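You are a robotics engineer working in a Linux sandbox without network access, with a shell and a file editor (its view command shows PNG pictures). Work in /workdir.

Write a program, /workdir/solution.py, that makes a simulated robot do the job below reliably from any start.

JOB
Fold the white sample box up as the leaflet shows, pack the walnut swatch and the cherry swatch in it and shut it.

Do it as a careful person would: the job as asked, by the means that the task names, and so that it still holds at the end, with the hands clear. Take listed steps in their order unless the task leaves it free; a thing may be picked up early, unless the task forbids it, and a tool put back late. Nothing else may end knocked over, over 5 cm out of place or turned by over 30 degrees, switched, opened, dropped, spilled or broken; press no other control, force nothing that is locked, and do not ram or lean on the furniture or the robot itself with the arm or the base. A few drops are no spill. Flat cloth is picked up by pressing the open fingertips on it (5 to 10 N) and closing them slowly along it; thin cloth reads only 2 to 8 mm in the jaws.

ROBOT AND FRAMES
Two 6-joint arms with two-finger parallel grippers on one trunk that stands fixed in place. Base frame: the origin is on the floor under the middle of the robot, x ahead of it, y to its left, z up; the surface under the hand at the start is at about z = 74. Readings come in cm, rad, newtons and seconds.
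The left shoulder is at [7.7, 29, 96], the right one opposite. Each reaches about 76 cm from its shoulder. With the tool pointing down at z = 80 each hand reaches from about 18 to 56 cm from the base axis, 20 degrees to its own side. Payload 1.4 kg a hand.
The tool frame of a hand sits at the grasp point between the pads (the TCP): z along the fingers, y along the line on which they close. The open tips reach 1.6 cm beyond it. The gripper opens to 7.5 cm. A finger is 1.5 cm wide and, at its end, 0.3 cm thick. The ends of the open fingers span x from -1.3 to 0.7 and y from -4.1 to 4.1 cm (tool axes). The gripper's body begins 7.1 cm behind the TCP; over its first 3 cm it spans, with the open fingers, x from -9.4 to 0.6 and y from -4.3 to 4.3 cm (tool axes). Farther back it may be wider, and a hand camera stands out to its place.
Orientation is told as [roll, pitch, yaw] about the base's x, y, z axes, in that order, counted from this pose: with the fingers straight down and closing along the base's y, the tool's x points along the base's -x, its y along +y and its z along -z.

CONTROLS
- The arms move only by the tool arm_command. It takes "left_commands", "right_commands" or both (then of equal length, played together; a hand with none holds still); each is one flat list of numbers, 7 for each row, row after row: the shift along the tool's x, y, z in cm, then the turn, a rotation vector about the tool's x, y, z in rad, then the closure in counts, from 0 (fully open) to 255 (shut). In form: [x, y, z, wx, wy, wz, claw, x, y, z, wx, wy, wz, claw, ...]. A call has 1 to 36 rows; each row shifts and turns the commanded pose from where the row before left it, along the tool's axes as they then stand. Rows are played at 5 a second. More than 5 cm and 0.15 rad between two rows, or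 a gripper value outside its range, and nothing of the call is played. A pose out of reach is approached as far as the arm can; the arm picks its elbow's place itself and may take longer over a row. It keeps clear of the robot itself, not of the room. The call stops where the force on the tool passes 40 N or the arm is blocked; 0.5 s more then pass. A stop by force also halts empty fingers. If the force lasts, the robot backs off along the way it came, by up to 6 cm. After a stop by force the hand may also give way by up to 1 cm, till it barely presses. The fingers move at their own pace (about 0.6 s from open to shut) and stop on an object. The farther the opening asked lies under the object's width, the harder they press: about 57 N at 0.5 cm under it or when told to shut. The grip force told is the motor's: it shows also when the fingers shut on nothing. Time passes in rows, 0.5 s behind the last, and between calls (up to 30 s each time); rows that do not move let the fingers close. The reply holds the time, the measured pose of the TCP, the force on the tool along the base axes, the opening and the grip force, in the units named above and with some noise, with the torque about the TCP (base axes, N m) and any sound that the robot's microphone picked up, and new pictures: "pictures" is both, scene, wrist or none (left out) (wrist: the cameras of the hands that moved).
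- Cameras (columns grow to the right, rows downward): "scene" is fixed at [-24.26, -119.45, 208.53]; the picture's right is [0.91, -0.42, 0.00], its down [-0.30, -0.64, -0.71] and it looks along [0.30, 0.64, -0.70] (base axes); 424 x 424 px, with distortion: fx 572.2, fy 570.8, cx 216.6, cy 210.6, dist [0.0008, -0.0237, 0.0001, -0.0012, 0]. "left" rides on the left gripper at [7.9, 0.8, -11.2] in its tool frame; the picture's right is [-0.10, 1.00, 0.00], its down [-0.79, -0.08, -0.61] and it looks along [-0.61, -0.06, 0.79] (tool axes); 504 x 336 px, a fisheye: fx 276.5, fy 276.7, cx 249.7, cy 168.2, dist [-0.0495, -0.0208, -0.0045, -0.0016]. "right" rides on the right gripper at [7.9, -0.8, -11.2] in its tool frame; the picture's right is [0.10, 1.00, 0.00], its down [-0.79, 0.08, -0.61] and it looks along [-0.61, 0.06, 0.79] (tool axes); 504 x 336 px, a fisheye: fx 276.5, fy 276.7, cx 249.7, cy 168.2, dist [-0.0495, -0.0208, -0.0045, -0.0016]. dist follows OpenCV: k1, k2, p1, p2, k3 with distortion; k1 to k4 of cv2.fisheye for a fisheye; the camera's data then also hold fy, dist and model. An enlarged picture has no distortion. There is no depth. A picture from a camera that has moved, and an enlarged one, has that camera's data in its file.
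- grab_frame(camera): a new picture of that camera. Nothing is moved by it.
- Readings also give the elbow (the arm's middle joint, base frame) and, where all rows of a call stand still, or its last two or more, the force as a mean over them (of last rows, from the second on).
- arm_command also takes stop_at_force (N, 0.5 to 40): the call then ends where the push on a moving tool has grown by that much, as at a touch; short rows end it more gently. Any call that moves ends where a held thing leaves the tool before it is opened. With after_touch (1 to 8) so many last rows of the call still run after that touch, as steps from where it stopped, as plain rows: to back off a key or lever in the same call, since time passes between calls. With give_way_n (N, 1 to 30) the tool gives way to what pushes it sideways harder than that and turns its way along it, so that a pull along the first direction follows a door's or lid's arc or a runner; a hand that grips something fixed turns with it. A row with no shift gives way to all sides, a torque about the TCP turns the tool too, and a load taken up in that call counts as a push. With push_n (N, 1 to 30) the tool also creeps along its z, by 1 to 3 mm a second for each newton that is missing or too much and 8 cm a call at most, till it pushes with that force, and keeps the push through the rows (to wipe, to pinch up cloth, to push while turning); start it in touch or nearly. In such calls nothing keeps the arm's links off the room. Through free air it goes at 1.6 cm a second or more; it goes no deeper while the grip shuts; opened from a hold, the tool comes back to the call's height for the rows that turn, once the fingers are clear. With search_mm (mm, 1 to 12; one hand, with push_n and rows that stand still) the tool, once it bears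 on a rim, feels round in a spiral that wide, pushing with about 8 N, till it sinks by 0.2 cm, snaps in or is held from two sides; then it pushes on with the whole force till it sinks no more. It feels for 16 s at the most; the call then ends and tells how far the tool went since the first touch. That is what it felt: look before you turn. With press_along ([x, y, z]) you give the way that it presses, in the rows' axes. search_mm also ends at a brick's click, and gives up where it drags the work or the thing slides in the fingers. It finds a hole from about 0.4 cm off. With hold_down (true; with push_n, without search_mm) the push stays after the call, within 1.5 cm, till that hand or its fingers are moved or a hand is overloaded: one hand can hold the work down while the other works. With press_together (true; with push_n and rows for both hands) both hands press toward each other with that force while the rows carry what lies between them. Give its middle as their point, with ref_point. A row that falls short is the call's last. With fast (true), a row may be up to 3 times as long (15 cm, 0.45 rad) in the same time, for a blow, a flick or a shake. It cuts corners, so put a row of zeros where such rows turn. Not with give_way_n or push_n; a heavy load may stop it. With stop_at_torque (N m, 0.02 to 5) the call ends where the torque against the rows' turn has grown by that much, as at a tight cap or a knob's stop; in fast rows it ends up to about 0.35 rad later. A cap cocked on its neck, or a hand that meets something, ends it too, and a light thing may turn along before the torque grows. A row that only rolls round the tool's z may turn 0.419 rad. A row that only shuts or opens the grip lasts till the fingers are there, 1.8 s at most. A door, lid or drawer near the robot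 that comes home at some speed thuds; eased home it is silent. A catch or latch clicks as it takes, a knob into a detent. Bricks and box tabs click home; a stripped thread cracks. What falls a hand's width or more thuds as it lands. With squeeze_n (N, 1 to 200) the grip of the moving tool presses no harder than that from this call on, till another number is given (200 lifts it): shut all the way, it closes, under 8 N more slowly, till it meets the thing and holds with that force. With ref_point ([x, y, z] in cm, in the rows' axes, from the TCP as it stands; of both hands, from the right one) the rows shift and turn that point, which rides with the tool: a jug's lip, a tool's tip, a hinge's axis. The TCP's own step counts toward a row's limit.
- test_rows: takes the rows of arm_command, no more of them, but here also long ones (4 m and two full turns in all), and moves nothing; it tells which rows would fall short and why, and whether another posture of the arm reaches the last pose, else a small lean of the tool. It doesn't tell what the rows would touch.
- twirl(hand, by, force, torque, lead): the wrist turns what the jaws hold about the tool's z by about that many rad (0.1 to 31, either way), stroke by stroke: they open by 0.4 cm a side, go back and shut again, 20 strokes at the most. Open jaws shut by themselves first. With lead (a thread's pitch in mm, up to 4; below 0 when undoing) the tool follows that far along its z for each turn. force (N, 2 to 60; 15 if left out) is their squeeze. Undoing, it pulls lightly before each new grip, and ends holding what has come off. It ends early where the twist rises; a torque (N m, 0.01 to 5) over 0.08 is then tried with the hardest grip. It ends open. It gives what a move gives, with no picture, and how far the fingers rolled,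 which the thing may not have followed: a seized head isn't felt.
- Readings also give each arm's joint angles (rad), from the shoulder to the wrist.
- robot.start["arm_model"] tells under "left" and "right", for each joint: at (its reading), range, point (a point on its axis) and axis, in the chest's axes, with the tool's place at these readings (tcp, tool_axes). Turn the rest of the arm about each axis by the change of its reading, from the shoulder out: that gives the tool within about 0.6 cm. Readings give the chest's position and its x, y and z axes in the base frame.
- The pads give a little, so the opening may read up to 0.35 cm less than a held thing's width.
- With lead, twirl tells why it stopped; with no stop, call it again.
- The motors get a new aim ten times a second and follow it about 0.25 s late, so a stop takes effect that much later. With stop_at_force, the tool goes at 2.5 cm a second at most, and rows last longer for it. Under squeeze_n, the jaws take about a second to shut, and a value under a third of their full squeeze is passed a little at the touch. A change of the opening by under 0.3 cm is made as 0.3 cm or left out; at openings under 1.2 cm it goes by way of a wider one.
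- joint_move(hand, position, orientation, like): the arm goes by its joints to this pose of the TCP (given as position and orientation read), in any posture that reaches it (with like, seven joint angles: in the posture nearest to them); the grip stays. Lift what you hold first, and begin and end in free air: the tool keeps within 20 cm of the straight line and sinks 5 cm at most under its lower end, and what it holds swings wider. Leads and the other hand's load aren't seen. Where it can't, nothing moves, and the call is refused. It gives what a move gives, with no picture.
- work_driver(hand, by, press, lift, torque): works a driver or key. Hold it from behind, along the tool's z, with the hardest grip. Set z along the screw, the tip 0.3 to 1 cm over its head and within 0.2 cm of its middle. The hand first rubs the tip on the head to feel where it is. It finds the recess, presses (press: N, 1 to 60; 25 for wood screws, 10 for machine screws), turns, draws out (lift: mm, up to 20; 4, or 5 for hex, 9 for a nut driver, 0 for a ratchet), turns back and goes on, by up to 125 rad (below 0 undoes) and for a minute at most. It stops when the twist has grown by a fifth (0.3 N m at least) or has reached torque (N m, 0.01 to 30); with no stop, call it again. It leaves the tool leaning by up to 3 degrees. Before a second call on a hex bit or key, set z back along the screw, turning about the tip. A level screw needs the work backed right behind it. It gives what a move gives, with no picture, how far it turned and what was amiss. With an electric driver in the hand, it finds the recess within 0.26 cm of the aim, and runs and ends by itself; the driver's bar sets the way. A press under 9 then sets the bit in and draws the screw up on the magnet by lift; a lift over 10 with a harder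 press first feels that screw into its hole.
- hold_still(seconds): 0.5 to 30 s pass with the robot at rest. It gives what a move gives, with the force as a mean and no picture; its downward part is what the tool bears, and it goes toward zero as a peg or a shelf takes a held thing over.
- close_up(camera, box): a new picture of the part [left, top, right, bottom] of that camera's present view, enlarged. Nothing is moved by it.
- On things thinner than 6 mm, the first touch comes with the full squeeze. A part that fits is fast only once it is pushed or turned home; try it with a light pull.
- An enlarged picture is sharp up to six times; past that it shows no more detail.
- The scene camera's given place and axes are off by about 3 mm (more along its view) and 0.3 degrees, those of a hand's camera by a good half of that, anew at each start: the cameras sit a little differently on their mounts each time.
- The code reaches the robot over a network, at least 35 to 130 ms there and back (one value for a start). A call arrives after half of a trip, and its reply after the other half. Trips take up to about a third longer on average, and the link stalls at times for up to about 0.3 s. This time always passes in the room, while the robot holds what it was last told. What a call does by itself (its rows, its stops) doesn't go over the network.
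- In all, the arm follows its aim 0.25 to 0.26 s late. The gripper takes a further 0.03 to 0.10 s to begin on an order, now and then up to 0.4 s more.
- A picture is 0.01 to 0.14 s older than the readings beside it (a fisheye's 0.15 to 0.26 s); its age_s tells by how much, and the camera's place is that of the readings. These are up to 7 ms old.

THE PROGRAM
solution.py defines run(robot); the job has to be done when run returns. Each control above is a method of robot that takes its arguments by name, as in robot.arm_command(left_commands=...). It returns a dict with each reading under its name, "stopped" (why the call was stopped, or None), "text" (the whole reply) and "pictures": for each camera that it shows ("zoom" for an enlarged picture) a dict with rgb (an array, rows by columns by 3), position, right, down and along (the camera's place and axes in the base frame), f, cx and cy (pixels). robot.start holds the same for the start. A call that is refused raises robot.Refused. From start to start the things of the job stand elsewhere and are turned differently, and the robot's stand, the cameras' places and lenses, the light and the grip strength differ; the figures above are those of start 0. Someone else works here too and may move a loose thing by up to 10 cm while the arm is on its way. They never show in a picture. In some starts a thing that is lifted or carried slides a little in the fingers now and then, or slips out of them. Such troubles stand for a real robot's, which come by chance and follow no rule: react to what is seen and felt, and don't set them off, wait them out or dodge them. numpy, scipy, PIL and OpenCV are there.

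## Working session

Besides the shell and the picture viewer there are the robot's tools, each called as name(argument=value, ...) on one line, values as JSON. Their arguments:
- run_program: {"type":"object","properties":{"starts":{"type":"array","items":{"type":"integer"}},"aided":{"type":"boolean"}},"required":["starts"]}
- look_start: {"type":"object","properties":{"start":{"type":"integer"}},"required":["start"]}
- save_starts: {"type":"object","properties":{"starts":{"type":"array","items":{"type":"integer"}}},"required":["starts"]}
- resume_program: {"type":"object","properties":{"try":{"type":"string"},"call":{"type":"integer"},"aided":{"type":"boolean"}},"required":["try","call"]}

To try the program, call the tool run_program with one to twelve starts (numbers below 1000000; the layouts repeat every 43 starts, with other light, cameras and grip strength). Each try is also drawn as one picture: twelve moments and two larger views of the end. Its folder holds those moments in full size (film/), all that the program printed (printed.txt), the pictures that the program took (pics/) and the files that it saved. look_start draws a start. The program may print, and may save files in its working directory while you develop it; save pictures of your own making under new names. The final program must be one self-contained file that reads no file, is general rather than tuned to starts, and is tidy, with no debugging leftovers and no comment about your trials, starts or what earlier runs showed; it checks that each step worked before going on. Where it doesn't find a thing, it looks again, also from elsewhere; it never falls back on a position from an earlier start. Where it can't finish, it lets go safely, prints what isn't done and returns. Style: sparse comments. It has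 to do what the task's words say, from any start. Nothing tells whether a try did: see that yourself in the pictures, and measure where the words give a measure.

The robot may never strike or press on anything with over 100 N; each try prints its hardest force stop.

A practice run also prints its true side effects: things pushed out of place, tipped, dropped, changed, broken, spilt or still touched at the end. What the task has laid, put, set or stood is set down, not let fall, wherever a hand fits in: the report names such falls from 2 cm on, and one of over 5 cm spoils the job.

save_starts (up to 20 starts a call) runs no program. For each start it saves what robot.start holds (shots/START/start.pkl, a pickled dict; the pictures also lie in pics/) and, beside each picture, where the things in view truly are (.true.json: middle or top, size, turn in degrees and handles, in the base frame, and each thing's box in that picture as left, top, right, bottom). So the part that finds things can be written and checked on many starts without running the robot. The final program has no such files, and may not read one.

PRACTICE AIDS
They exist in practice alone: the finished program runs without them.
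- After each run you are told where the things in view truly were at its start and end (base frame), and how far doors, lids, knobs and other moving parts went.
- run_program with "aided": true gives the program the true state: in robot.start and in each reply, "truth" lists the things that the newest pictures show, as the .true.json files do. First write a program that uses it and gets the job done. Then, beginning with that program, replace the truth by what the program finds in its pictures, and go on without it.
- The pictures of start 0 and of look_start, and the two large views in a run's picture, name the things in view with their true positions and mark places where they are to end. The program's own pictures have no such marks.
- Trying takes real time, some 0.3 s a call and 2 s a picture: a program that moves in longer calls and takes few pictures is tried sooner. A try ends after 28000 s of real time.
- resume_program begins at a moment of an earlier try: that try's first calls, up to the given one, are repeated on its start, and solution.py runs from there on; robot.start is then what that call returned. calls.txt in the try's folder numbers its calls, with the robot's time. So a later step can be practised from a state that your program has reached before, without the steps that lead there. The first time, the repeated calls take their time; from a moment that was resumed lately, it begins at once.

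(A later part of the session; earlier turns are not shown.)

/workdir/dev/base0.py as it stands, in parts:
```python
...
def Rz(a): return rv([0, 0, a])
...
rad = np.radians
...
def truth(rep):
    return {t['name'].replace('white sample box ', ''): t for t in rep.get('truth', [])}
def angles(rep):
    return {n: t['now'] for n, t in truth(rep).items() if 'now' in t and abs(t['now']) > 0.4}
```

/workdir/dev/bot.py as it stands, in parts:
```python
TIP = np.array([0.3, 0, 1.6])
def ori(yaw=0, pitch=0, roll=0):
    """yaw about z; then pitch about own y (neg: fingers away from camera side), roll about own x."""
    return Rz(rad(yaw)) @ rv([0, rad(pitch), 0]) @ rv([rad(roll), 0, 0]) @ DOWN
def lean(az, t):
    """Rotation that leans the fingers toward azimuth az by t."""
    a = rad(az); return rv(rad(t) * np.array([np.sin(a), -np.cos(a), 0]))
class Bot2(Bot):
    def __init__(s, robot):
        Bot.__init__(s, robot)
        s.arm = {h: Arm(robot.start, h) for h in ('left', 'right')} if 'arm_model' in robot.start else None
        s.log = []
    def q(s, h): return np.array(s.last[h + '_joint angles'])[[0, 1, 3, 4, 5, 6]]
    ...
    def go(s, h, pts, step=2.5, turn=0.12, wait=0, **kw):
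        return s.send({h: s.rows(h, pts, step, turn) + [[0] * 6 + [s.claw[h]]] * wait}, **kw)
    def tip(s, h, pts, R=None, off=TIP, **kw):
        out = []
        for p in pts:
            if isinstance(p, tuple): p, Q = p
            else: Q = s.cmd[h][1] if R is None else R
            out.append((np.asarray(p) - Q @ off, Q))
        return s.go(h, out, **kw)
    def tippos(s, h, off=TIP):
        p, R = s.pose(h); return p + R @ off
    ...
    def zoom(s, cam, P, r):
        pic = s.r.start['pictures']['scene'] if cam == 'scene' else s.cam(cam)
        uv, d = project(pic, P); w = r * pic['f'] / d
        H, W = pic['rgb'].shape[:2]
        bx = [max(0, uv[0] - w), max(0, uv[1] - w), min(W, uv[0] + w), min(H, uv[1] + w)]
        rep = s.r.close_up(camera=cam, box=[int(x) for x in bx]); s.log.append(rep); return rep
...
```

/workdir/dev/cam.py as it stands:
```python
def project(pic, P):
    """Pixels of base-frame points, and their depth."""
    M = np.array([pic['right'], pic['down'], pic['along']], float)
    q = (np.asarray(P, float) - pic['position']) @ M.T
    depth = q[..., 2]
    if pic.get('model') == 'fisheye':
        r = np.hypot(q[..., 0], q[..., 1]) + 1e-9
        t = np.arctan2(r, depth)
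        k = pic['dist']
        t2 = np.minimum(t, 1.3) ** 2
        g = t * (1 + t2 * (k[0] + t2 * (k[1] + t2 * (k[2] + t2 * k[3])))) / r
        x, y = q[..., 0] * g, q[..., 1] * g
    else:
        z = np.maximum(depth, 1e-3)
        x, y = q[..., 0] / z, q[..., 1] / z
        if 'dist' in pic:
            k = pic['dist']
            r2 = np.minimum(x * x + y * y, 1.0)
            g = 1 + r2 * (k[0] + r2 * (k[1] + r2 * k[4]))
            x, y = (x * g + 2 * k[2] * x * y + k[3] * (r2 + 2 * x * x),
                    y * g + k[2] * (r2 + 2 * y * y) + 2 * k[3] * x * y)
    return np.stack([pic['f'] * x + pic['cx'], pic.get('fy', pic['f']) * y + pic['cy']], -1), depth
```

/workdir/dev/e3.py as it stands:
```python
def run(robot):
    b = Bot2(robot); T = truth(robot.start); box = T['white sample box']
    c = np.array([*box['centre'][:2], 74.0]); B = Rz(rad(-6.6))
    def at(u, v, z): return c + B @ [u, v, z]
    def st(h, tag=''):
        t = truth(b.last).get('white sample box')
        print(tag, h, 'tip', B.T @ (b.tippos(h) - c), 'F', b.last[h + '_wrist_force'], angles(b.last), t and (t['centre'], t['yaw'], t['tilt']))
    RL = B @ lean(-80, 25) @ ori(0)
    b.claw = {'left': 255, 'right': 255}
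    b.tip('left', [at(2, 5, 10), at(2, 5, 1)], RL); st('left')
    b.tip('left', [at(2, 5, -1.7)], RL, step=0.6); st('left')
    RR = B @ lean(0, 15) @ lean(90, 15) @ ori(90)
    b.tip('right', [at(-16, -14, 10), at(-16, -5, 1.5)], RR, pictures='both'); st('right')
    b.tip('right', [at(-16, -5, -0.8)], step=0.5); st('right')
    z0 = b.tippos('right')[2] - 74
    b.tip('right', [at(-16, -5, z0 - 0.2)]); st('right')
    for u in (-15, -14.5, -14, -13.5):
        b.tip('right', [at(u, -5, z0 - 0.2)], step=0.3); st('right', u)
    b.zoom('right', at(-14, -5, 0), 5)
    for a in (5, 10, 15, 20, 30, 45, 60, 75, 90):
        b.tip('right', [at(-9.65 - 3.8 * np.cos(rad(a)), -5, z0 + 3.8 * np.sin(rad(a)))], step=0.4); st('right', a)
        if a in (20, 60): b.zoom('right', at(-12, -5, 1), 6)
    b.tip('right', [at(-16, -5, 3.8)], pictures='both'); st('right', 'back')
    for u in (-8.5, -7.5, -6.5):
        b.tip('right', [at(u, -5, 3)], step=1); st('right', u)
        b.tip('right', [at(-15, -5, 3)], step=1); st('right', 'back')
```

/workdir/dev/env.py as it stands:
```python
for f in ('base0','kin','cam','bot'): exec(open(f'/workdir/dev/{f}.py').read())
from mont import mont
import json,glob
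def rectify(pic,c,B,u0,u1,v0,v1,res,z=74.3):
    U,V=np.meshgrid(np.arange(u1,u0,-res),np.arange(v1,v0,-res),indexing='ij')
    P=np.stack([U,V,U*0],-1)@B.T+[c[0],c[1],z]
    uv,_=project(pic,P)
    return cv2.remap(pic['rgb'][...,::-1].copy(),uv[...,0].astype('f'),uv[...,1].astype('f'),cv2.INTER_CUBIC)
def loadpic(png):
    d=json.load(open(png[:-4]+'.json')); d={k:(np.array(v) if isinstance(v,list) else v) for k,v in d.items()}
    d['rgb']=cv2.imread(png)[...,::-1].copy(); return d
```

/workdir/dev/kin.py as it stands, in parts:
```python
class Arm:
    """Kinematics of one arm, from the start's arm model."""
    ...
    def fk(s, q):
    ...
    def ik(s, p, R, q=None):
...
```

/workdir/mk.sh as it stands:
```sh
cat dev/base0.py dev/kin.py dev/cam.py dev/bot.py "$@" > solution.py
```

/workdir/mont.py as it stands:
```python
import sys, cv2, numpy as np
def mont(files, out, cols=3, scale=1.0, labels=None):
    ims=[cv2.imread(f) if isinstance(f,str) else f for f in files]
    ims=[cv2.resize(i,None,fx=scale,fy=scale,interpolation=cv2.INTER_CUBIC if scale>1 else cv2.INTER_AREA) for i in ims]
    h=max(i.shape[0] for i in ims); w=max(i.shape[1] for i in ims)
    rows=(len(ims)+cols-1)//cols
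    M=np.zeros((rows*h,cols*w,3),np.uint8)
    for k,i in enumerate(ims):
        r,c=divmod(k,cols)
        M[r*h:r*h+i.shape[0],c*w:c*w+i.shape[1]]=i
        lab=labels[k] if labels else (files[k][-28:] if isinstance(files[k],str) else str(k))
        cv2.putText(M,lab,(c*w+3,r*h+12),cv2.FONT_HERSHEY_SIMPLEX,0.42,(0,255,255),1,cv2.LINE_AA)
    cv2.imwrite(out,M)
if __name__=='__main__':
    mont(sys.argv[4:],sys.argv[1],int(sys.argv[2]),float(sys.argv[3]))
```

run_program(starts=[8])

```text
start 8: the program ran to its end; ended at 5 s after 28 calls; force stops 0; side effects: none; picture: runs/007_start8/film.png
truly, at the start (base frame, cm): white sample box middle [37.5, -1.7, 74.1], turned -7.0 degrees; walnut swatch middle [33.0, -30.0, 74.8], turned -140.0 degrees; white sample box inside top [37.5, -1.5, 74.3], turned -7.0 degrees; cherry swatch middle [59.9, -26.9, 74.8], turned 103.0 degrees; white sample box lid flap middle [40.9, 28.2, 74.1], turned to 0.0 degrees (shut 90.0, open 0.0); white sample box inner wall middle [35.6, -17.4, 74.1], turned to 0.0 degrees (shut 90.0, open 0.0); white sample box wall top middle [35.9, -14.8, 74.1], turned to -0.0 degrees (shut 90.0, open 0.0); white sample box front wall middle [36.3, -12.1, 74.1], turned to -0.0 degrees (shut 90.0, open 0.0); white sample box left lid wing middle [28.9, 20.3, 74.1], turned to 0.0 degrees (shut 90.0, open 0.0); white sample box left front ear middle [24.3, -11.0, 74.1], turned to -0.0 degrees (shut 90.0, open 0.0); white sample box lid middle [39.8, 18.7, 74.1], turned to 0.0 degrees (shut 90.0, open 0.0); white sample box right front ear middle [48.2, -13.7, 74.1], turned to -0.0 degrees (shut 90.0, open 0.0); white sample box left side middle [25.5, -0.3, 74.1],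 turned to 0.0 degrees (shut 90.0, open 0.0); white sample box left back ear middle [26.8, 10.1, 74.1], turned to 0.0 degrees (shut 90.0, open 0.0); white sample box right lid wing middle [50.8, 17.7, 74.1], turned to 0.0 degrees (shut 90.0, open 0.0); white sample box right side middle [49.4, -3.1, 74.1], turned to 0.0 degrees (shut 90.0, open 0.0)
truly, at the end (base frame, cm): white sample box middle [37.5, -1.7, 74.1], turned -7.0 degrees; walnut swatch middle [33.0, -30.0, 74.8], turned -140.0 degrees; white sample box inside top [37.5, -1.5, 74.3], turned -7.0 degrees; cherry swatch middle [59.9, -26.9, 74.8], turned 103.0 degrees; white sample box inner wall middle [35.6, -17.4, 74.1], turned to 0.0 degrees (shut 90.0, open 0.0); white sample box wall top middle [35.9, -14.8, 74.1], turned to -0.0 degrees (shut 90.0, open 0.0); white sample box front wall middle [36.3, -12.1, 74.1], turned to -0.0 degrees (shut 90.0, open 0.0); white sample box left front ear middle [24.3, -11.0, 74.1], turned to -0.0 degrees (shut 90.0, open 0.0); white sample box right front ear middle [48.2, -13.7, 74.1], turned to -0.0 degrees (shut 90.0, open 0.0); white sample box lid flap middle [40.9, 28.2, 74.1], turned to 0.0 degrees (shut 90.0, open 0.0); white sample box left side middle [25.5, -0.3, 74.1], turned to 0.0 degrees (shut 90.0, open 0.0); white sample box left lid wing middle [28.9, 20.3, 74.1], turned to 0.0 degrees (shut 90.0, open 0.0); white sample box right side middle [49.4, -3.1, 74.1], turned to 0.0 degrees (shut 90.0, open 0.0); white sample box lid middle [39.8, 18.7, 74.1], turned to 0.0 degrees (shut 90.0, open 0.0); white sample box back wall middle [38.7, 8.8, 74.1], turned to -0.0 degrees (shut 90.0, open 0.0); white sample box left back ear middle [26.8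, 10.1, 74.1], turned to 0.0 degrees (shut 90.0, open 0.0)
truly, parts that move: white sample box lid flap turns from 90 (shut) to 0 (open) degrees: 0 at the start, 0 to 0 on the way, 0 at the end; white sample box inner wall turns from 90 (shut) to 0 (open) degrees: 0 at the start, 0 to 0 on the way, 0 at the end; white sample box wall top turns from 90 (shut) to 0 (open) degrees: -0 at the start, -0 to -0 on the way, -0 at the end; white sample box front wall turns from 90 (shut) to 0 (open) degrees: -0 at the start, -0 to -0 on the way, -0 at the end; white sample box left lid wing turns from 90 (shut) to 0 (open) degrees: 0 at the start, 0 to 0 on the way, 0 at the end; white sample box left front ear turns from 90 (shut) to 0 (open) degrees: -0 at the start, -0 to -0 on the way, -0 at the end; white sample box lid turns from 90 (shut) to 0 (open) degrees: 0 at the start, 0 to 0 on the way, 0 at the end; white sample box right front ear turns from 90 (shut) to 0 (open) degrees: -0 at the start, -0 to -0 on the way, -0 at the end
, 21, 22, 23, 24, 25, 26, 27, 28, 29, 30, 31, 32, 33 (row 17: the arm would meet the robot's body; shor
y90l30 -5 76 right hand would fall short: row 17, 18, 19, 20, 21, 22, 23, 24, 25, 26, 27, 28, 29, 30, 31, 32, 33 (row 17: the arm would meet the robot's body; shor
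y90l30 -5 82 right hand would fall short: row 16, 17, 18, 19, 20, 21, 22, 23, 24, 25, 26, 27, 28, 29, 30, 31, 32, 33 (row 16: the arm would meet the robot's body; 
y90l30 -20 76 right hand would fall short: row 17, 18, 19, 20, 21, 22, 23, 24, 25, 26, 27, 28, 29, 30, 31, 32, 33 (row 17: the arm would meet the robot's body; shor
y90l50 -5 76 right hand would fall short: row 9, 10, 11, 12, 13, 14, 15, 16, 17, 18, 19, 20, 21, 22, 23, 24, 25, 26, 27, 28, 29, 30, 31, 32, 33 (row 9: the arm wou
y90l50 -5 82 right hand would fall short: row 16, 17, 18, 19, 20, 21, 22, 23, 24, 25, 26, 27, 28, 29, 30, 31, 32, 33 (row 16: the arm would meet the robot's body; 
y90l50 -20 76 right hand would fall short: row 9, 10, 11, 12, 13, 14, 15, 16, 17, 18, 19, 20, 21, 22, 23, 24, 25, 26, 27, 28, 29, 30, 31, 32, 33 (row 9: the arm wou
y135 -5 76 right hand would fall short: row 14, 15, 16, 17, 18, 19, 20, 21, 22, 23, 24, 25, 26, 27, 28, 29, 30, 31, 32, 33 (row 14: the arm would meet the robot'
y135 -5 82 right hand would fall short: row 17, 18, 19, 20, 21, 22, 23, 24, 25, 26, 27, 28, 29, 30, 31, 32, 33 (row 17: the arm would meet the robot's body; shor
y135 -20 76 right hand would fall short: row 14, 15, 16, 17, 18, 19, 20, 21, 22, 23, 24, 25, 26, 27, 28, 29, 30, 31, 32, 33 (row 14: the arm would meet the robot'
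y-45 -5 76 right hand would fall short: row 21, 22, 23, 24, 25, 26, 27, 28, 29, 30, 31, 32, 33 (row 21: the arm would meet the robot's body; short by 1.4 cm and 
y-45 -5 82 right hand would fall short: row 21, 22, 23, 24, 25, 26, 27, 28, 29, 30, 31, 32, 33 (row 21: the arm would meet the robot's body; short by 0.9 cm and 
y-45 -20 76 right hand would fall short: row 21, 22, 23, 24, 25, 26, 27, 28, 29, 30, 31, 32, 33 (row 21: the arm would meet the robot's body; short by 1.2 cm and 
{'stopped': None, 'text': "right hand would fall short: row 25, 26, 27, 28, 29, 30, 31, 32, 33 (row 25: the arm would meet the robot's body; short by 1.2 cm and 0.0 rad; no clear posture reaches the last pose from here)", 'right hand would fall short': "row 25, 26, 27, 28, 29, 30, 31, 32, 33 (row 25: the arm would meet the robot's body; short by 1.2 cm and 0.0 rad; no clear posture reaches the last pose from here)", 'pictures': {}}
```

```bash
cd /workdir; python3 - <<'E'
import re
for l in open('runs/007_start8/printed.txt'):
    m=re.match(r'(\S+) (\S+) (\S+) .*?row (\d+)',l)
    if m and not l.startswith('{'): print(m.group(1),m.group(2),m.group(3),'first bad x',41-int(m.group(4)), end=' | ')
E
python3 - <<'E'
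exec(open('dev/env.py').read())
# platform top: rectify several scene views at candidate heights
ims=[]
for z in (86,89.3):
  for s in (0,8,11,16):
    pic=pickle.load(open(f'shots/{s}/start.pkl','rb'))['pictures']['scene']
    im=rectify(pic,[0,0],np.eye(3),-10,30,-55,55,0.25,z)
    for x in (10,15,20): cv2.line(im,(0,int((30-x)*4)),(440,int((30-x)*4)),(0,0,255))
    ims.append(im)
mont(ims,'view/a.png',4,1)
E
```

```text
y0 -5 76 first bad x 16 | y0 -5 82 first bad x 16 | y0 -20 76 first bad x 18 | y0p-25 -5 76 first bad x 30 | y0p-25 -5 82 first bad x 18 | y0p-25 -20 76 first bad x 30 | y45 -5 76 first bad x 21 | y45 -5 82 first bad x 20 | y45 -20 76 first bad x 21 | y90 -5 76 first bad x 22 | y90 -5 82 first bad x 21 | y90 -20 76 first bad x 22 | y90l15 -5 76 first bad x 24 | y90l15 -5 82 first bad x 23 | y90l15 -20 76 first bad x 24 | y90l30 -5 76 first bad x 24 | y90l30 -5 82 first bad x 25 | y90l30 -20 76 first bad x 24 | y90l50 -5 76 first bad x 32 | y90l50 -5 82 first bad x 25 | y90l50 -20 76 first bad x 32 | y135 -5 76 first bad x 27 | y135 -5 82 first bad x 24 | y135 -20 76 first bad x 27 | y-45 -5 76 first bad x 20 | y-45 -5 82 first bad x 20 | y-45 -20 76 first bad x 20 | 
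```

View /workdir/view/a.png

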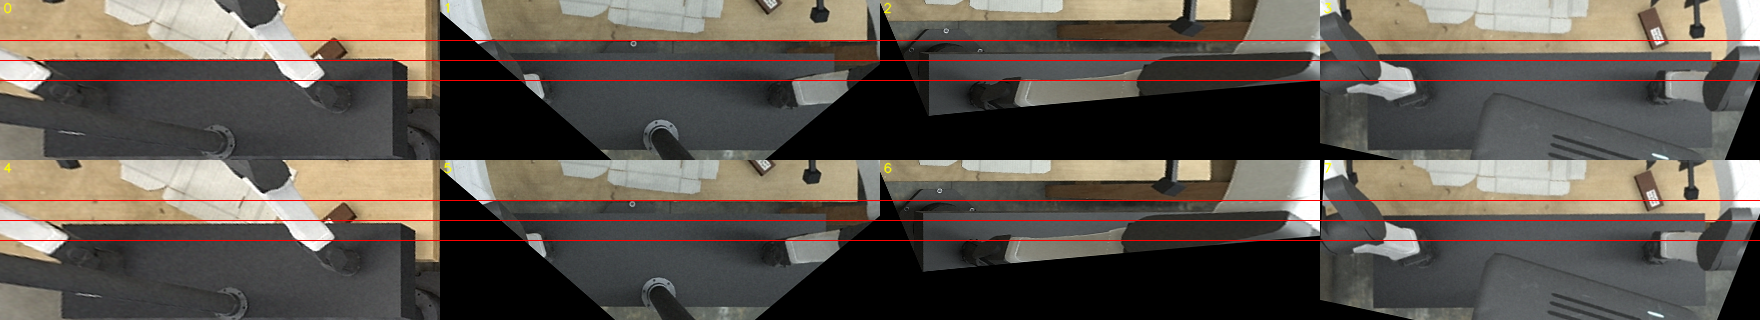

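```bash
cd /workdir
sed -i 's/B = Rz(rad(-6.6))/B = boxR(T)/' dev/e3.py; cat >> dev/bot.py <<'E'
def boxR(T):
    a = [t['axis'] for n, t in T.items() if n in ('lid', 'back wall')]
    d = np.array(T['lid' if 'lid' in T else 'back wall']['pivot']) - T['inner wall' if 'inner wall' in T else 'front wall']['pivot']
    return Rz(np.arctan2(d[1], d[0]) - np.pi / 2)
E
sh mk.sh dev/e3.py
```

```text
(no output)
```

run_program(starts=[11], aided=true)

```text
start 11: the program ran to its end; ended at 42 s after 28 calls; force stops 0; side effects: sample box is still touched; picture: runs/008_start11/film.png
truly, at the start (base frame, cm): white sample box middle [41.9, 12.7, 74.1], turned -3.0 degrees; walnut swatch middle [37.3, -25.7, 74.8], turned -38.0 degrees; white sample box inside top [41.9, 12.9, 74.3], turned -3.0 degrees; cherry swatch middle [58.8, -20.7, 74.8], turned 63.0 degrees; white sample box left side middle [29.9, 13.2, 74.1], turned to 0.0 degrees (shut 90.0, open 0.0); white sample box left front ear middle [29.5, 2.5, 74.1], turned to -0.0 degrees (shut 90.0, open 0.0); white sample box left back ear middle [30.4, 23.7, 74.1], turned to 0.0 degrees (shut 90.0, open 0.0); white sample box front wall middle [41.5, 2.2, 74.1], turned to -0.0 degrees (shut 90.0, open 0.0); white sample box back wall middle [42.4, 23.2, 74.1], turned to -0.0 degrees (shut 90.0, open 0.0); white sample box wall top middle [41.3, -0.5, 74.1], turned to -0.0 degrees (shut 90.0, open 0.0); white sample box inner wall middle [41.2, -3.2, 74.1], turned to 0.0 degrees (shut 90.0, open 0.0); white sample box left lid wing middle [31.9, 34.0, 74.1], turned to 0.0 degrees (shut 90.0, open 0.0); white sample box right side middle [53.9, 12.1, 74.1], turned to 0.0 degrees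 (shut 90.0, open 0.0); white sample box lid middle [42.8, 33.2, 74.1], turned to 0.0 degrees (shut 90.0, open 0.0); white sample box right front ear middle [53.4, 1.4, 74.1], turned to -0.0 degrees (shut 90.0, open 0.0); white sample box right back ear middle [54.4, 22.6, 74.1], turned to 0.0 degrees (shut 90.0, open 0.0)
truly, at the end (base frame, cm): white sample box middle [42.2, 12.5, 74.1], turned -2.0 degrees; walnut swatch middle [37.3, -25.7, 74.8], turned -38.0 degrees; white sample box inside top [42.2, 12.7, 74.3], turned -2.0 degrees; cherry swatch middle [58.8, -20.7, 74.8], turned 63.0 degrees; white sample box back wall middle [42.5, 23.1, 74.1], turned to 0.0 degrees (shut 90.0, open 0.0); white sample box left front ear middle [29.9, 2.1, 74.2], turned to 0.0 degrees (shut 90.0, open 0.0); white sample box left side middle [30.2, 12.9, 74.1], turned to 0.0 degrees (shut 90.0, open 0.0); white sample box right back ear middle [54.5, 22.7, 74.2], turned to 0.0 degrees (shut 90.0, open 0.0); white sample box right side middle [54.2, 12.2, 74.1], turned to 0.0 degrees (shut 90.0, open 0.0); white sample box lid middle [42.8, 33.1, 74.1], turned to -0.0 degrees (shut 90.0, open 0.0); white sample box left back ear middle [30.5, 23.3, 74.2], turned to 0.0 degrees (shut 90.0, open 0.0); white sample box front wall middle [41.9, 2.0, 74.2], turned to 0.0 degrees (shut 90.0, open 0.0); white sample box wall top middle [41.8, -0.7, 74.2], turned to -0.0 degrees (shut 90.0, open 0.0); white sample box right lid wing middle [53.8, 33.1, 74.2], turned to 0.0 degrees (shut 90.0, open 0.0); white sample box inner wall middle [41.7, -3.3, 74.2], turned to -0.0 degrees (shut 90.0, open 0.0); white sample box right front ear middle [53.9, 1.5, 74.2], turned to -0.0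 degrees (shut 90.0, open 0.0)
truly, parts that move: white sample box left side turns from 90 (shut) to 0 (open) degrees: 0 at the start, 0 to 0 on the way, 0 at the end; white sample box left front ear turns from 90 (shut) to 0 (open) degrees: -0 at the start, -0 to -0 on the way, 0 at the end; white sample box left back ear turns from 90 (shut) to 0 (open) degrees: 0 at the start, 0 to 0 on the way, 0 at the end; white sample box front wall turns from 90 (shut) to 0 (open) degrees: -0 at the start, -0 to -0 on the way, 0 at the end; white sample box back wall turns from 90 (shut) to 0 (open) degrees: -0 at the start, -0 to -0 on the way, 0 at the end; white sample box wall top turns from 90 (shut) to 0 (open) degrees: -0 at the start, -0 to -0 on the way, -0 at the end; white sample box inner wall turns from 90 (shut) to 0 (open) degrees: 0 at the start, 0 to 0 on the way, -0 at the end; white sample box left lid wing turns from 90 (shut) to 0 (open) degrees: 0 at the start, 0 to 0 on the way, 0 at the end
 left tip [2.19 4.94 1.42] F [-1.0, -0.1, 1.5] {} ([41.9, 12.7, 74.1], -3.0, 0)
 left tip [2.16 4.78 0.11] F [-1.5, 0.9, 6.9] {} ([41.9, 12.7, 74.1], -3.0, 0)
 right tip [-16.11  -5.24   1.91] F [-0.1, -1.9, 0.7] {} ([41.9, 12.7, 74.1], -3.0, 0)
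 right tip [-16.07  -5.1    0.71] F [-1.5, -2.3, 6.8] {} ([41.9, 12.7, 74.1], -3.0, 0)
 right tip [-16.02  -5.12   0.78] F [-0.6, -1.0, 2.4] {} ([41.9, 12.7, 74.1], -3.0, 0)
-15 right tip [-15.23  -5.     0.76] F [-1.0, -1.7, 0.4] {} ([41.9, 12.7, 74.1], -3.0, 0)
-14.5 right tip [-14.96  -4.96   0.77] F [-1.4, -0.9, 1.0] {} ([41.9, 12.7, 74.1], -3.0, 0)
-14 right tip [-14.92  -4.97   0.77] F [-2.6, -1.3, 1.6] {} ([41.9, 12.7, 74.1], -3.0, 0)
-13.5 right tip [-14.8   -5.04   0.76] F [-2.8, -1.4, 2.8] {} ([42.0, 12.7, 74.1], -2.0, 0)
5 right tip [-14.71  -5.11   0.82] F [-2.2, -0.7, 0.4] {} ([42.0, 12.6, 74.1], -2.0, 0)
10 right tip [-14.61  -5.2    0.86] F [-1.3, -0.3, 0.2] {} ([42.1, 12.6, 74.1], -2.0, 0)
15 right tip [-14.52  -5.46   0.89] F [-1.4, 0.4, -0.3] {} ([42.2, 12.6, 74.1], -2.0, 0)
20 right tip [-14.5   -5.55   0.98] F [-0.7, -0.5, -1.8] {} ([42.2, 12.6, 74.1], -2.0, 0)
30 right tip [-13.63  -5.33   1.81] F [-0.5, -0.4, -0.6] {} ([42.2, 12.6, 74.1], -2.0, 0)
45 right tip [-12.94  -5.36   2.58] F [-0.5, 0.1, -0.1] {} ([42.2, 12.5, 74.1], -2.0, 0)
60 right tip [-12.01  -5.41   3.17] F [-0.2, -0.2, -1.0] {} ([42.2, 12.5, 74.1], -2.0, 0)
75 right tip [-10.97  -5.34   3.79] F [-0.4, 1.1, -1.1] {} ([42.2, 12.5, 74.1], -2.0, 0)
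90 right tip [-9.86 -5.31  4.3 ] F [-0.5, -1.5, -1.4] {} ([42.2, 12.5, 74.1], -2.0, 0)
back right tip [-16.01  -5.3    3.37] F [1.0, 2.3, -0.1] {} ([42.2, 12.5, 74.1], -2.0, 0)
-8.5 right tip [-8.63 -4.98  3.28] F [-1.7, -1.7, 0.5] {} ([42.2, 12.5, 74.1], -2.0, 0)
back right tip [-15.15  -5.37   2.48] F [1.0, 2.5, -0.9] {} ([42.2, 12.5, 74.1], -2.0, 0)
-7.5 right tip [-7.5  -5.01  3.46] F [-1.2, -1.1, -0.2] {} ([42.2, 12.5, 74.1], -2.0, 0)
back right tip [-15.22  -5.31   2.47] F [0.0, 0.4, -0.8] {} ([42.2, 12.5, 74.1], -2.0, 0)
-6.5 right tip [-6.58 -5.05  3.27] F [-1.8, -1.7, 0.1] {} ([42.2, 12.5, 74.1], -2.0, 0)
back right tip [-15.08  -5.43   2.48] F [0.8, 0.9, -0.6] {} ([42.2, 12.5, 74.1], -2.0, 0)
```

```bash
cd /workdir; python3 - <<'E'
s=open('dev/bot.py').read()
s=s.replace("""            odd = [""","""            s.trace.append(({k: v for k, v in s.last.items() if k not in ('pictures', 'text')}, dict(s.cmd), i + 36 >= n))
            odd = [""").replace("s.log = []","s.log = []; s.trace = []")
s=s.replace("def boxR(T):","""KP = np.array([80, 80, 80, 10, 10, 10.]) * 100
def loaded(arm, p, R, F, at):
    \"\"\"Command that leaves the tool at (p, R) while it pushes with F at the point at.\"\"\"
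    q = arm.ik(p, R)
    _, _, pts, axes = arm.fk(q)
    tau = np.cross(axes, at - pts) @ F
    return arm.fk(q + tau / KP)[:2]
def boxR(T):""")
open('dev/bot.py','w').write(s)
E
cat > dev/e5.py <<'E'
def run(robot):
    b = Bot2(robot); T = truth(robot.start); box = T['white sample box']
    c = np.array([*box['centre'][:2], 74.0]); B = boxR(T)
    def at(u, v, z): return c + B @ [u, v, z]
    def st(h, tag='', off=TIP):
        t = truth(b.last).get('white sample box')
        print(tag, h[0], B.T @ (b.tippos(h, off) - c), 'F', b.last[h + '_wrist_force'], angles(b.last), t and (t['centre'][:2], t['yaw'], t['tilt']))
    def push(h, P, R, F, off=TIP, **kw):
        b.go(h, [loaded(b.arm[h], P - R @ off, R, B @ F, P)], **kw)
    RL = B @ lean(-90, 10) @ ori(-90)
    b.tip('left', [at(0, 6, 10), at(0, 6, 1)], RL)
    for f in (5, 12, 25):
        push('left', at(0, 6, 0.3), RL, [0, 0, -f], step=0.6); st('left', f)
    RR = B @ lean(0, 15) @ ori(90)
    off = np.array([0.1, 3.75, 1.6])
    b.tip('right', [at(-16, -14, 10), at(-16, -6.5, 1.5)], RR, off, pictures='both'); st('right', '', off)
    push('right', at(-16, -6.5, 0), RR, [0, 0, -3], off, step=0.5); st('right', '', off)
    z0 = b.tippos('right', off)[2] - 74
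    push('right', at(-14.4, -6.5, z0), RR, [0, 0, -3], off, step=0.5); st('right', '', off)
    for f in (3, 6):
        push('right', at(-14.4, -6.5, z0), RR, [f, 0, -3], off, step=0.5); st('right', f, off)
    b.zoom('right', b.tippos('right', off), 3)
    u0 = (B.T @ (b.tippos('right', off) - c))[0]
    for a in (0, 5, 10, 15, 20, 30, 45, 60, 75, 90):
        push('right', at(u0 + 4.7 - 4.7 * np.cos(rad(a)), -6.5, z0 + 4.7 * np.sin(rad(a))), RR, [max(0, 6 - a / 8), 0, 2], off, step=0.4); st('right', a, off)
        if a in (20, 60): b.zoom('right', at(-12, -5, 1), 6)
    b.tip('right', [at(-15, -6.5, 3.8)], RR, off, pictures='both'); st('right', 'back', off)
    pickle.dump((b.trace, b.log), open('log.pkl', 'wb'))
E
python3 - <<'E'
exec(open('dev/env.py').read())
print(ori(90)@[0,1,0])
E
sh mk.sh dev/e5.py
```

```text
[-1.  0.  0.]
```

run_program(starts=[11], aided=true)

```text
start 11: the program ran to its end; ended at 31 s after 23 calls; force stops 0; side effects: sample box is still touched; sample box left side is still touched; picture: runs/009_start11/film.png
truly, at the start (base frame, cm): white sample box middle [41.9, 12.7, 74.1], turned -3.0 degrees; walnut swatch middle [37.3, -25.7, 74.8], turned -38.0 degrees; white sample box inside top [41.9, 12.9, 74.3], turned -3.0 degrees; cherry swatch middle [58.8, -20.7, 74.8], turned 63.0 degrees; white sample box left side middle [29.9, 13.2, 74.1], turned to 0.0 degrees (shut 90.0, open 0.0); white sample box left front ear middle [29.5, 2.5, 74.1], turned to -0.0 degrees (shut 90.0, open 0.0); white sample box left back ear middle [30.4, 23.7, 74.1], turned to 0.0 degrees (shut 90.0, open 0.0); white sample box front wall middle [41.5, 2.2, 74.1], turned to -0.0 degrees (shut 90.0, open 0.0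); white sample box back wall middle [42.4, 23.2, 74.1], turned to -0.0 degrees (shut 90.0, open 0.0); white sample box wall top middle [41.3, -0.5, 74.1], turned to -0.0 degrees (shut 90.0, open 0.0); white sample box inner wall middle [41.2, -3.2, 74.1], turned to 0.0 degrees (shut 90.0, open 0.0); white sample box left lid wing middle [31.9, 34.0, 74.1], turned to 0.0 degrees (shut 90.0, open 0.0); white sample box right side middle [53.9, 12.1, 74.1], turned to 0.0 degrees (shut 90.0, open 0.0); white sample box lid middle [42.8, 33.2, 74.1], turned to 0.0 degrees (shut 90.0, open 0.0); white sample box right front ear middle [53.4, 1.4, 74.1], turned to -0.0 degrees (shut 90.0, open 0.0); white sample box right back ear middle [54.4, 22.6, 74.1], turned to 0.0 degrees (shut 90.0, open 0.0)
truly, at the end (base frame, cm): white sample box middle [42.0, 12.7, 74.1], turned -3.0 degrees; walnut swatch middle [37.3, -25.7, 74.8], turned -38.0 degrees; white sample box inside top [42.0, 12.9, 74.3], turned -3.0 degrees; cherry swatch middle [58.8, -20.7, 74.8], turned 63.0 degrees; white sample box left front ear middle [29.5, 2.5, 74.2], turned to -0.0 degrees (shut 90.0, open 0.0); white sample box back wall middle [42.5, 23.2, 74.1], turned to 0.1 degrees (shut 90.0, open 0.0); white sample box left side middle [30.0, 13.2, 74.2], turned to 0.0 degrees (shut 90.0, open 0.0); white sample box front wall middle [41.5, 2.2, 74.2], turned to -0.0 degrees (shut 90.0, open 0.0); white sample box wall top middle [41.4, -0.5, 74.2], turned to -0.0 degrees (shut 90.0, open 0.0); white sample box left back ear middle [30.5, 23.7, 74.2], turned to 0.1 degrees (shut 90.0, open 0.0); white sample box right back ear middle [54.4, 22.6, 74.2], turned to 0.1 degrees (shut 90.0, open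 0.0); white sample box right side middle [54.0, 12.2, 74.1], turned to 0.1 degrees (shut 90.0, open 0.0); white sample box inner wall middle [41.3, -3.1, 74.2], turned to -0.0 degrees (shut 90.0, open 0.0); white sample box lid middle [42.9, 33.2, 74.2], turned to -0.1 degrees (shut 90.0, open 0.0); white sample box left lid wing middle [31.9, 34.0, 74.2], turned to -0.0 degrees (shut 90.0, open 0.0); white sample box right lid wing middle [53.9, 33.0, 74.2], turned to 0.0 degrees (shut 90.0, open 0.0)
truly, parts that move: white sample box left side turns from 90 (shut) to 0 (open) degrees: 0 at the start, 0 to 0 on the way, 0 at the end; white sample box left front ear turns from 90 (shut) to 0 (open) degrees: -0 at the start, -0 to -0 on the way, -0 at the end; white sample box left back ear turns from 90 (shut) to 0 (open) degrees: 0 at the start, 0 to 0.1 on the way, 0.1 at the end; white sample box front wall turns from 90 (shut) to 0 (open) degrees: -0 at the start, -0 to -0 on the way, -0 at the end; white sample box back wall turns from 90 (shut) to 0 (open) degrees: -0 at the start, -0 to 0.1 on the way, 0.1 at the end; white sample box wall top turns from 90 (shut) to 0 (open) degrees: -0 at the start, -0 to -0 on the way, -0 at the end; white sample box inner wall turns from 90 (shut) to 0 (open) degrees: 0 at the start, 0 to 0 on the way, -0 at the end; white sample box left lid wing turns from 90 (shut) to 0 (open) degrees: 0 at the start, 0 to 0 on the way, -0 at the end
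.0] {} ([41.9, 12.7], -3.0, 0)
6 r [-14.5   -7.1    0.52] F [-7.0, -1.8, 2.7] {} ([41.9, 12.7], -3.0, 0)
   !! right hand out of reach, approached as far as the arm can: row 2 (row 2: the arm would meet the other arm; short by 0.4 cm and 0.0 rad)
0 r [-14.49  -7.11   0.52] F [-8.5, -4.3, 1.4] {} ([42.0, 12.7], -3.0, 0)
   !! right hand out of reach, approached as far as the arm can: row 1 (row 1: the arm would meet the other arm; short by 0.4 cm and 0.017 rad)
5 r [-14.48  -7.11   0.52] F [-8.2, -3.1, 2.2] {} ([42.0, 12.7], -3.0, 0)
   !! right hand out of reach, approached as far as the arm can: row 1 (row 1: the arm would meet the other arm; short by 0.4 cm and 0.017 rad)
10 r [-14.48  -7.11   0.53] F [-7.5, -3.5, 1.3] {} ([42.0, 12.7], -3.0, 0)
   !! right hand out of reach, approached as far as the arm can: row 1 (row 1: the arm would meet the other arm; short by 0.4 cm and 0.017 rad)
15 r [-14.46  -7.11   0.52] F [-7.8, -2.5, 1.6] {} ([42.0, 12.7], -3.0, 0)
   !! right hand out of reach, approached as far as the arm can: row 1 (row 1: the arm would meet the other arm; short by 0.4 cm and 0.0 rad)
20 r [-14.46  -7.11   0.52] F [-7.7, -3.1, 1.5] {} ([42.0, 12.7], -3.0, 0)
   !! right hand out of reach, approached as far as the arm can: row 1 (row 1: the arm would meet the other arm; short by 0.4 cm and 0.0 rad)
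30 r [-14.46  -7.11   0.52] F [-7.0, -3.7, 1.6] {} ([42.0, 12.7], -3.0, 0)
   !! right hand out of reach, approached as far as the arm can: row 1 (row 1: the arm would meet the other arm; short by 0.4 cm and 0.0 rad)
45 r [-14.45  -7.11   0.52] F [-6.6, -3.6, 0.8] {} ([42.0, 12.7], -3.0, 0)
   !! right hand out of reach, approached as far as the arm can: row 1 (row 1: the arm would meet the other arm; short by 0.4 cm and 0.0 rad)
60 r [-14.45  -7.11   0.52] F [-7.2, -3.5, 2.2] {} ([42.0, 12.7], -3.0, 0)
   !! right hand out of reach, approached as far as the arm can: row 1 (row 1: the arm would meet the other arm; short by 0.4 cm and 0.0 rad)
75 r [-14.45  -7.11   0.52] F [-7.0, -3.8, 2.3] {} ([42.0, 12.7], -3.0, 0)
   !! right hand out of reach, approached as far as the arm can: row 1 (row 1: the arm would meet the other arm; short by 0.4 cm and 0.0 rad)
90 r [-14.44  -7.1    0.52] F [-6.7, -3.0, 1.8] {} ([42.0, 12.7], -3.0, 0)
   !! right hand out of reach, approached as far as the arm can: row 1 (row 1: the arm would meet the other arm; short by 1.6 cm and 0.017 rad)
back r [-14.44  -7.1    0.52] F [-7.6, -3.3, 2.1] {} ([42.0, 12.7], -3.0, 0)
```

```bash
cd /workdir; head -8 runs/009_start11/printed.txt; python3 - <<'E'
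exec(open('dev/env.py').read())
st=pickle.load(open('shots/11/start.pkl','rb')); A={h:Arm(st,h) for h in ('left','right')}
tr,log=pickle.load(open('runs/009_start11/log.pkl','rb'))
for h,idx in (('left',range(0,5)),('right',range(4,10))):
  for i in idx:
    r,cmd,_=tr[i]; a=A[h]
    q=np.array(r[h+'_joint angles'])[a.keep]; qc=a.ik(*cmd[h],q)
    p,R,pts,ax=a.fk(q)
    F=np.array(r[h+'_wrist_force']); M=np.array(r[h+'_moment'])
    tau=-(np.cross(ax,p-pts)@F/100+ax@M)
    print(h,i,'dq',np.round((qc-q),3),'tau',tau,'k',np.round(tau/(qc-q),0))
E
python3 mont.py view/a.png 3 1 runs/009_start11/pics/*zoom.png runs/009_start11/film/11*
```

```text
5 l [-0.34  6.01  0.4 ] F [0.3, -0.6, 4.8] {} ([41.9, 12.7], -3.0, 0)
12 l [-0.39  6.    0.25] F [-1.6, -0.3, 13.8] {} ([41.9, 12.7], -3.0, 0)
25 l [-0.51  5.93  0.07] F [-3.3, -0.7, 23.6] {} ([41.9, 12.7], -3.0, 0)
 r [-16.16  -6.83   1.88] F [-1.8, -3.7, 1.0] {} ([41.9, 12.7], -3.0, 0)
 r [-16.27  -6.78   0.51] F [-0.9, -2.0, 5.5] {} ([41.9, 12.7], -3.0, 0)
 r [-15.86  -6.92   0.49] F [-3.5, -1.2, 2.6] {} ([41.9, 12.7], -3.0, 0)
3 r [-14.89  -6.85   0.51] F [-4.8, -2.7, 2.0] {} ([41.9, 12.7], -3.0, 0)
6 r [-14.5   -7.1    0.52] F [-7.0, -1.8, 2.7] {} ([41.9, 12.7], -3.0, 0)
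left 0 dq [-0.    0.02  0.   -0.   -0.   -0.01] tau [-0.14  0.5   0.24 -0.05  0.02 -0.  ] k [ 38.  30. 105.  12. -16.   0.]
left 1 dq [ 0.    0.03  0.01 -0.01 -0.   -0.  ] tau [-0.18  1.94  1.25  0.24 -0.05  0.04] k [-851.   69.  237.  -52.   17.  -42.]
left 2 dq [ 0.    0.06  0.02 -0.01 -0.01 -0.  ] tau [-0.28  5.08  2.51  0.08 -0.17 -0.  ] k [-1302.    92.   113.   -16.    14.     2.]
left 3 dq [-0.    0.11  0.05 -0.   -0.03 -0.  ] tau [-0.62  8.61  4.12  0.05 -0.26 -0.02] k [163.  78.  79. -29.   8.  17.]
left 4 dq [-0.    0.11  0.05 -0.   -0.03 -0.  ] tau [-0.38  8.22  3.83 -0.03 -0.36 -0.01] k [99. 74. 74. 16. 11. 11.]
right 4 dq [ 0.01  0.02 -0.02 -0.    0.01  0.  ] tau [ 0.16 -0.39 -1.3  -1.06 -0.05 -0.02] k [ 28. -23.  79. 340.  -4.  -7.]
right 5 dq [ 0.    0.03  0.   -0.03  0.01  0.  ] tau [ 0.12  1.75  0.26 -0.69 -0.11  0.02] k [ 72.  62. 141.  27. -23.   6.]
right 6 dq [-0.01  0.03 -0.01 -0.03  0.02 -0.01] tau [-1.02  0.57 -0.39 -0.66  0.39 -0.11] k [81. 23. 28. 25. 18. 11.]
right 7 dq [-0.02  0.02 -0.01 -0.05  0.05 -0.01] tau [-1.22  0.14 -1.01 -0.92  0.39 -0.11] k [73.  8. 97. 20.  8.  8.]
right 8 dq [-0.03  0.01 -0.01 -0.08  0.08 -0.02] tau [-2.36  0.61 -0.71 -0.76  0.55 -0.09] k [82. 63. 64.  9.  7.  5.]
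right 9 dq [-0.03 -0.02 -0.02 -0.07  0.1  -0.02] tau [-2.25 -0.51 -2.03 -1.45  0.58 -0.2 ] k [83. 30. 99. 21.  6.  9.]
```

View /workdir/view/a.png

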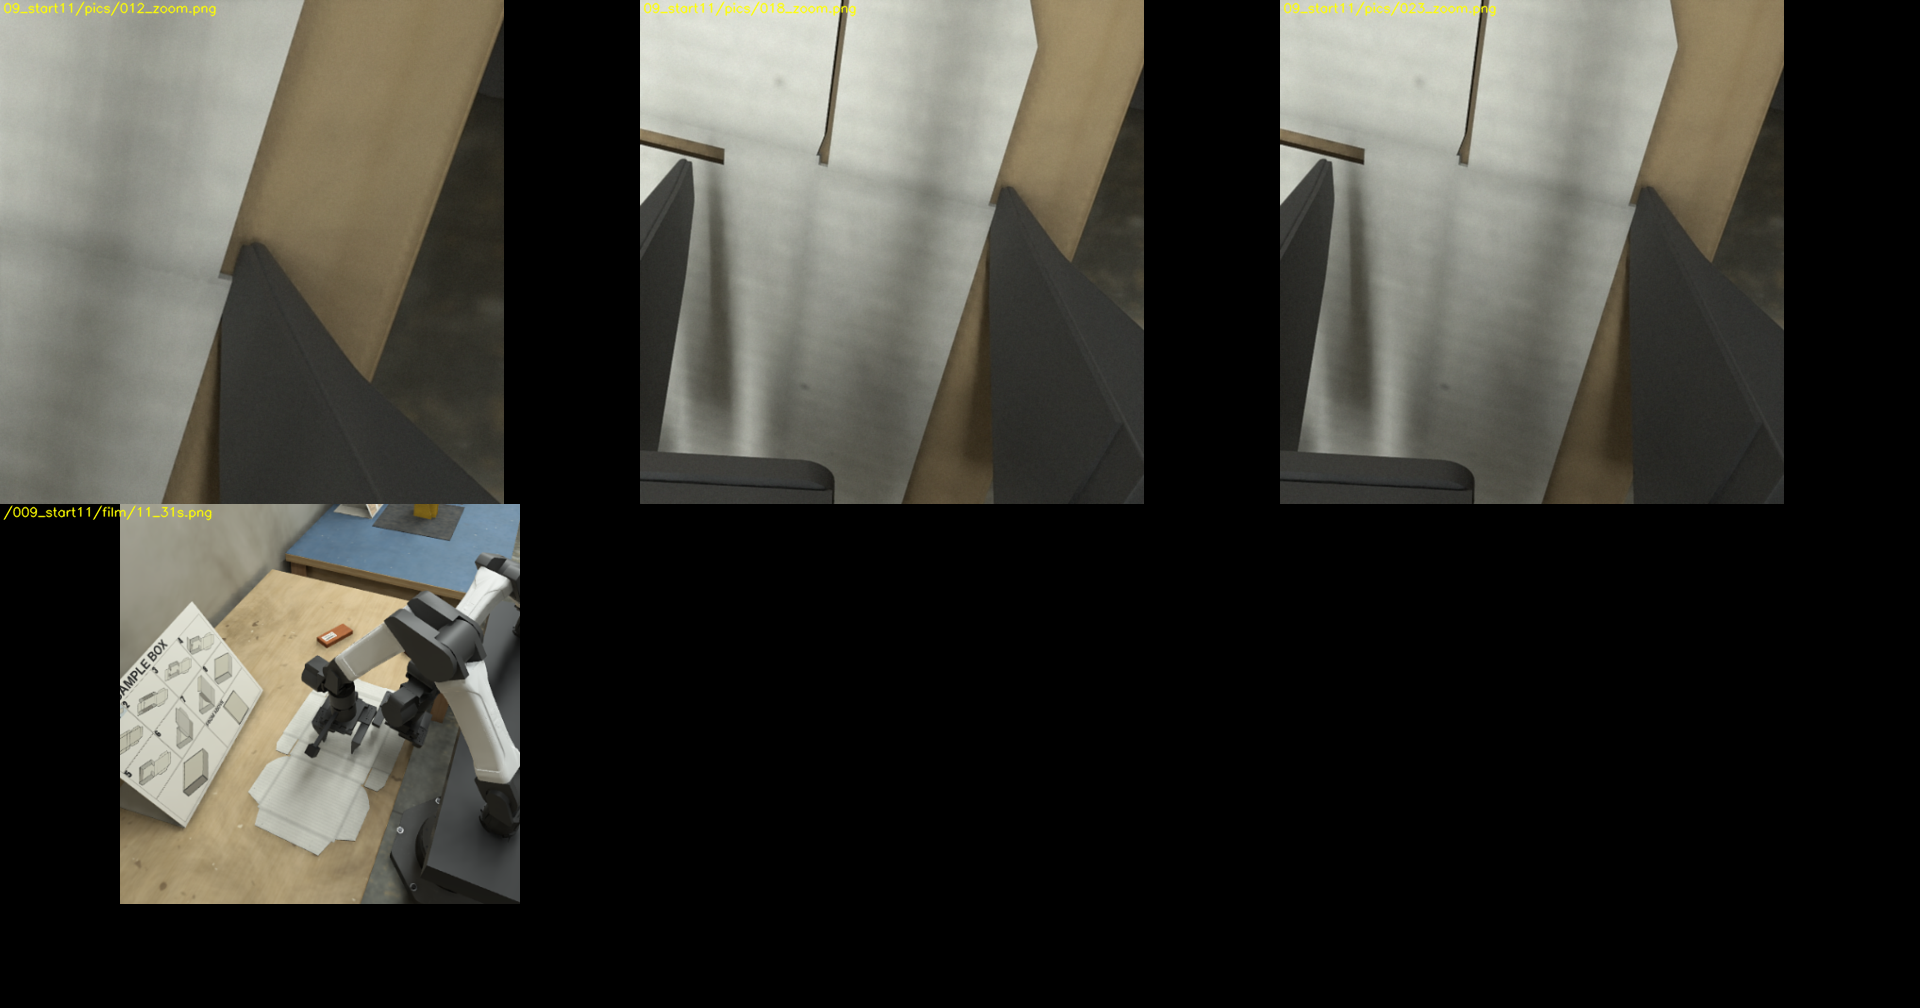

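```bash
cd /workdir
sed -i "s/RL = B @ lean(-90, 10) @ ori(-90)/RL = B @ ori(0, -15)/; s/at(0, 6, /at(3, 11, /g" dev/e5.py; sed -i "s/RR, \[0, 0, -3\], off, step=0.5); st('right', '', off)\n    for/X/" dev/e5.py; sh mk.sh dev/e5.py
```

```text
(no output)
```

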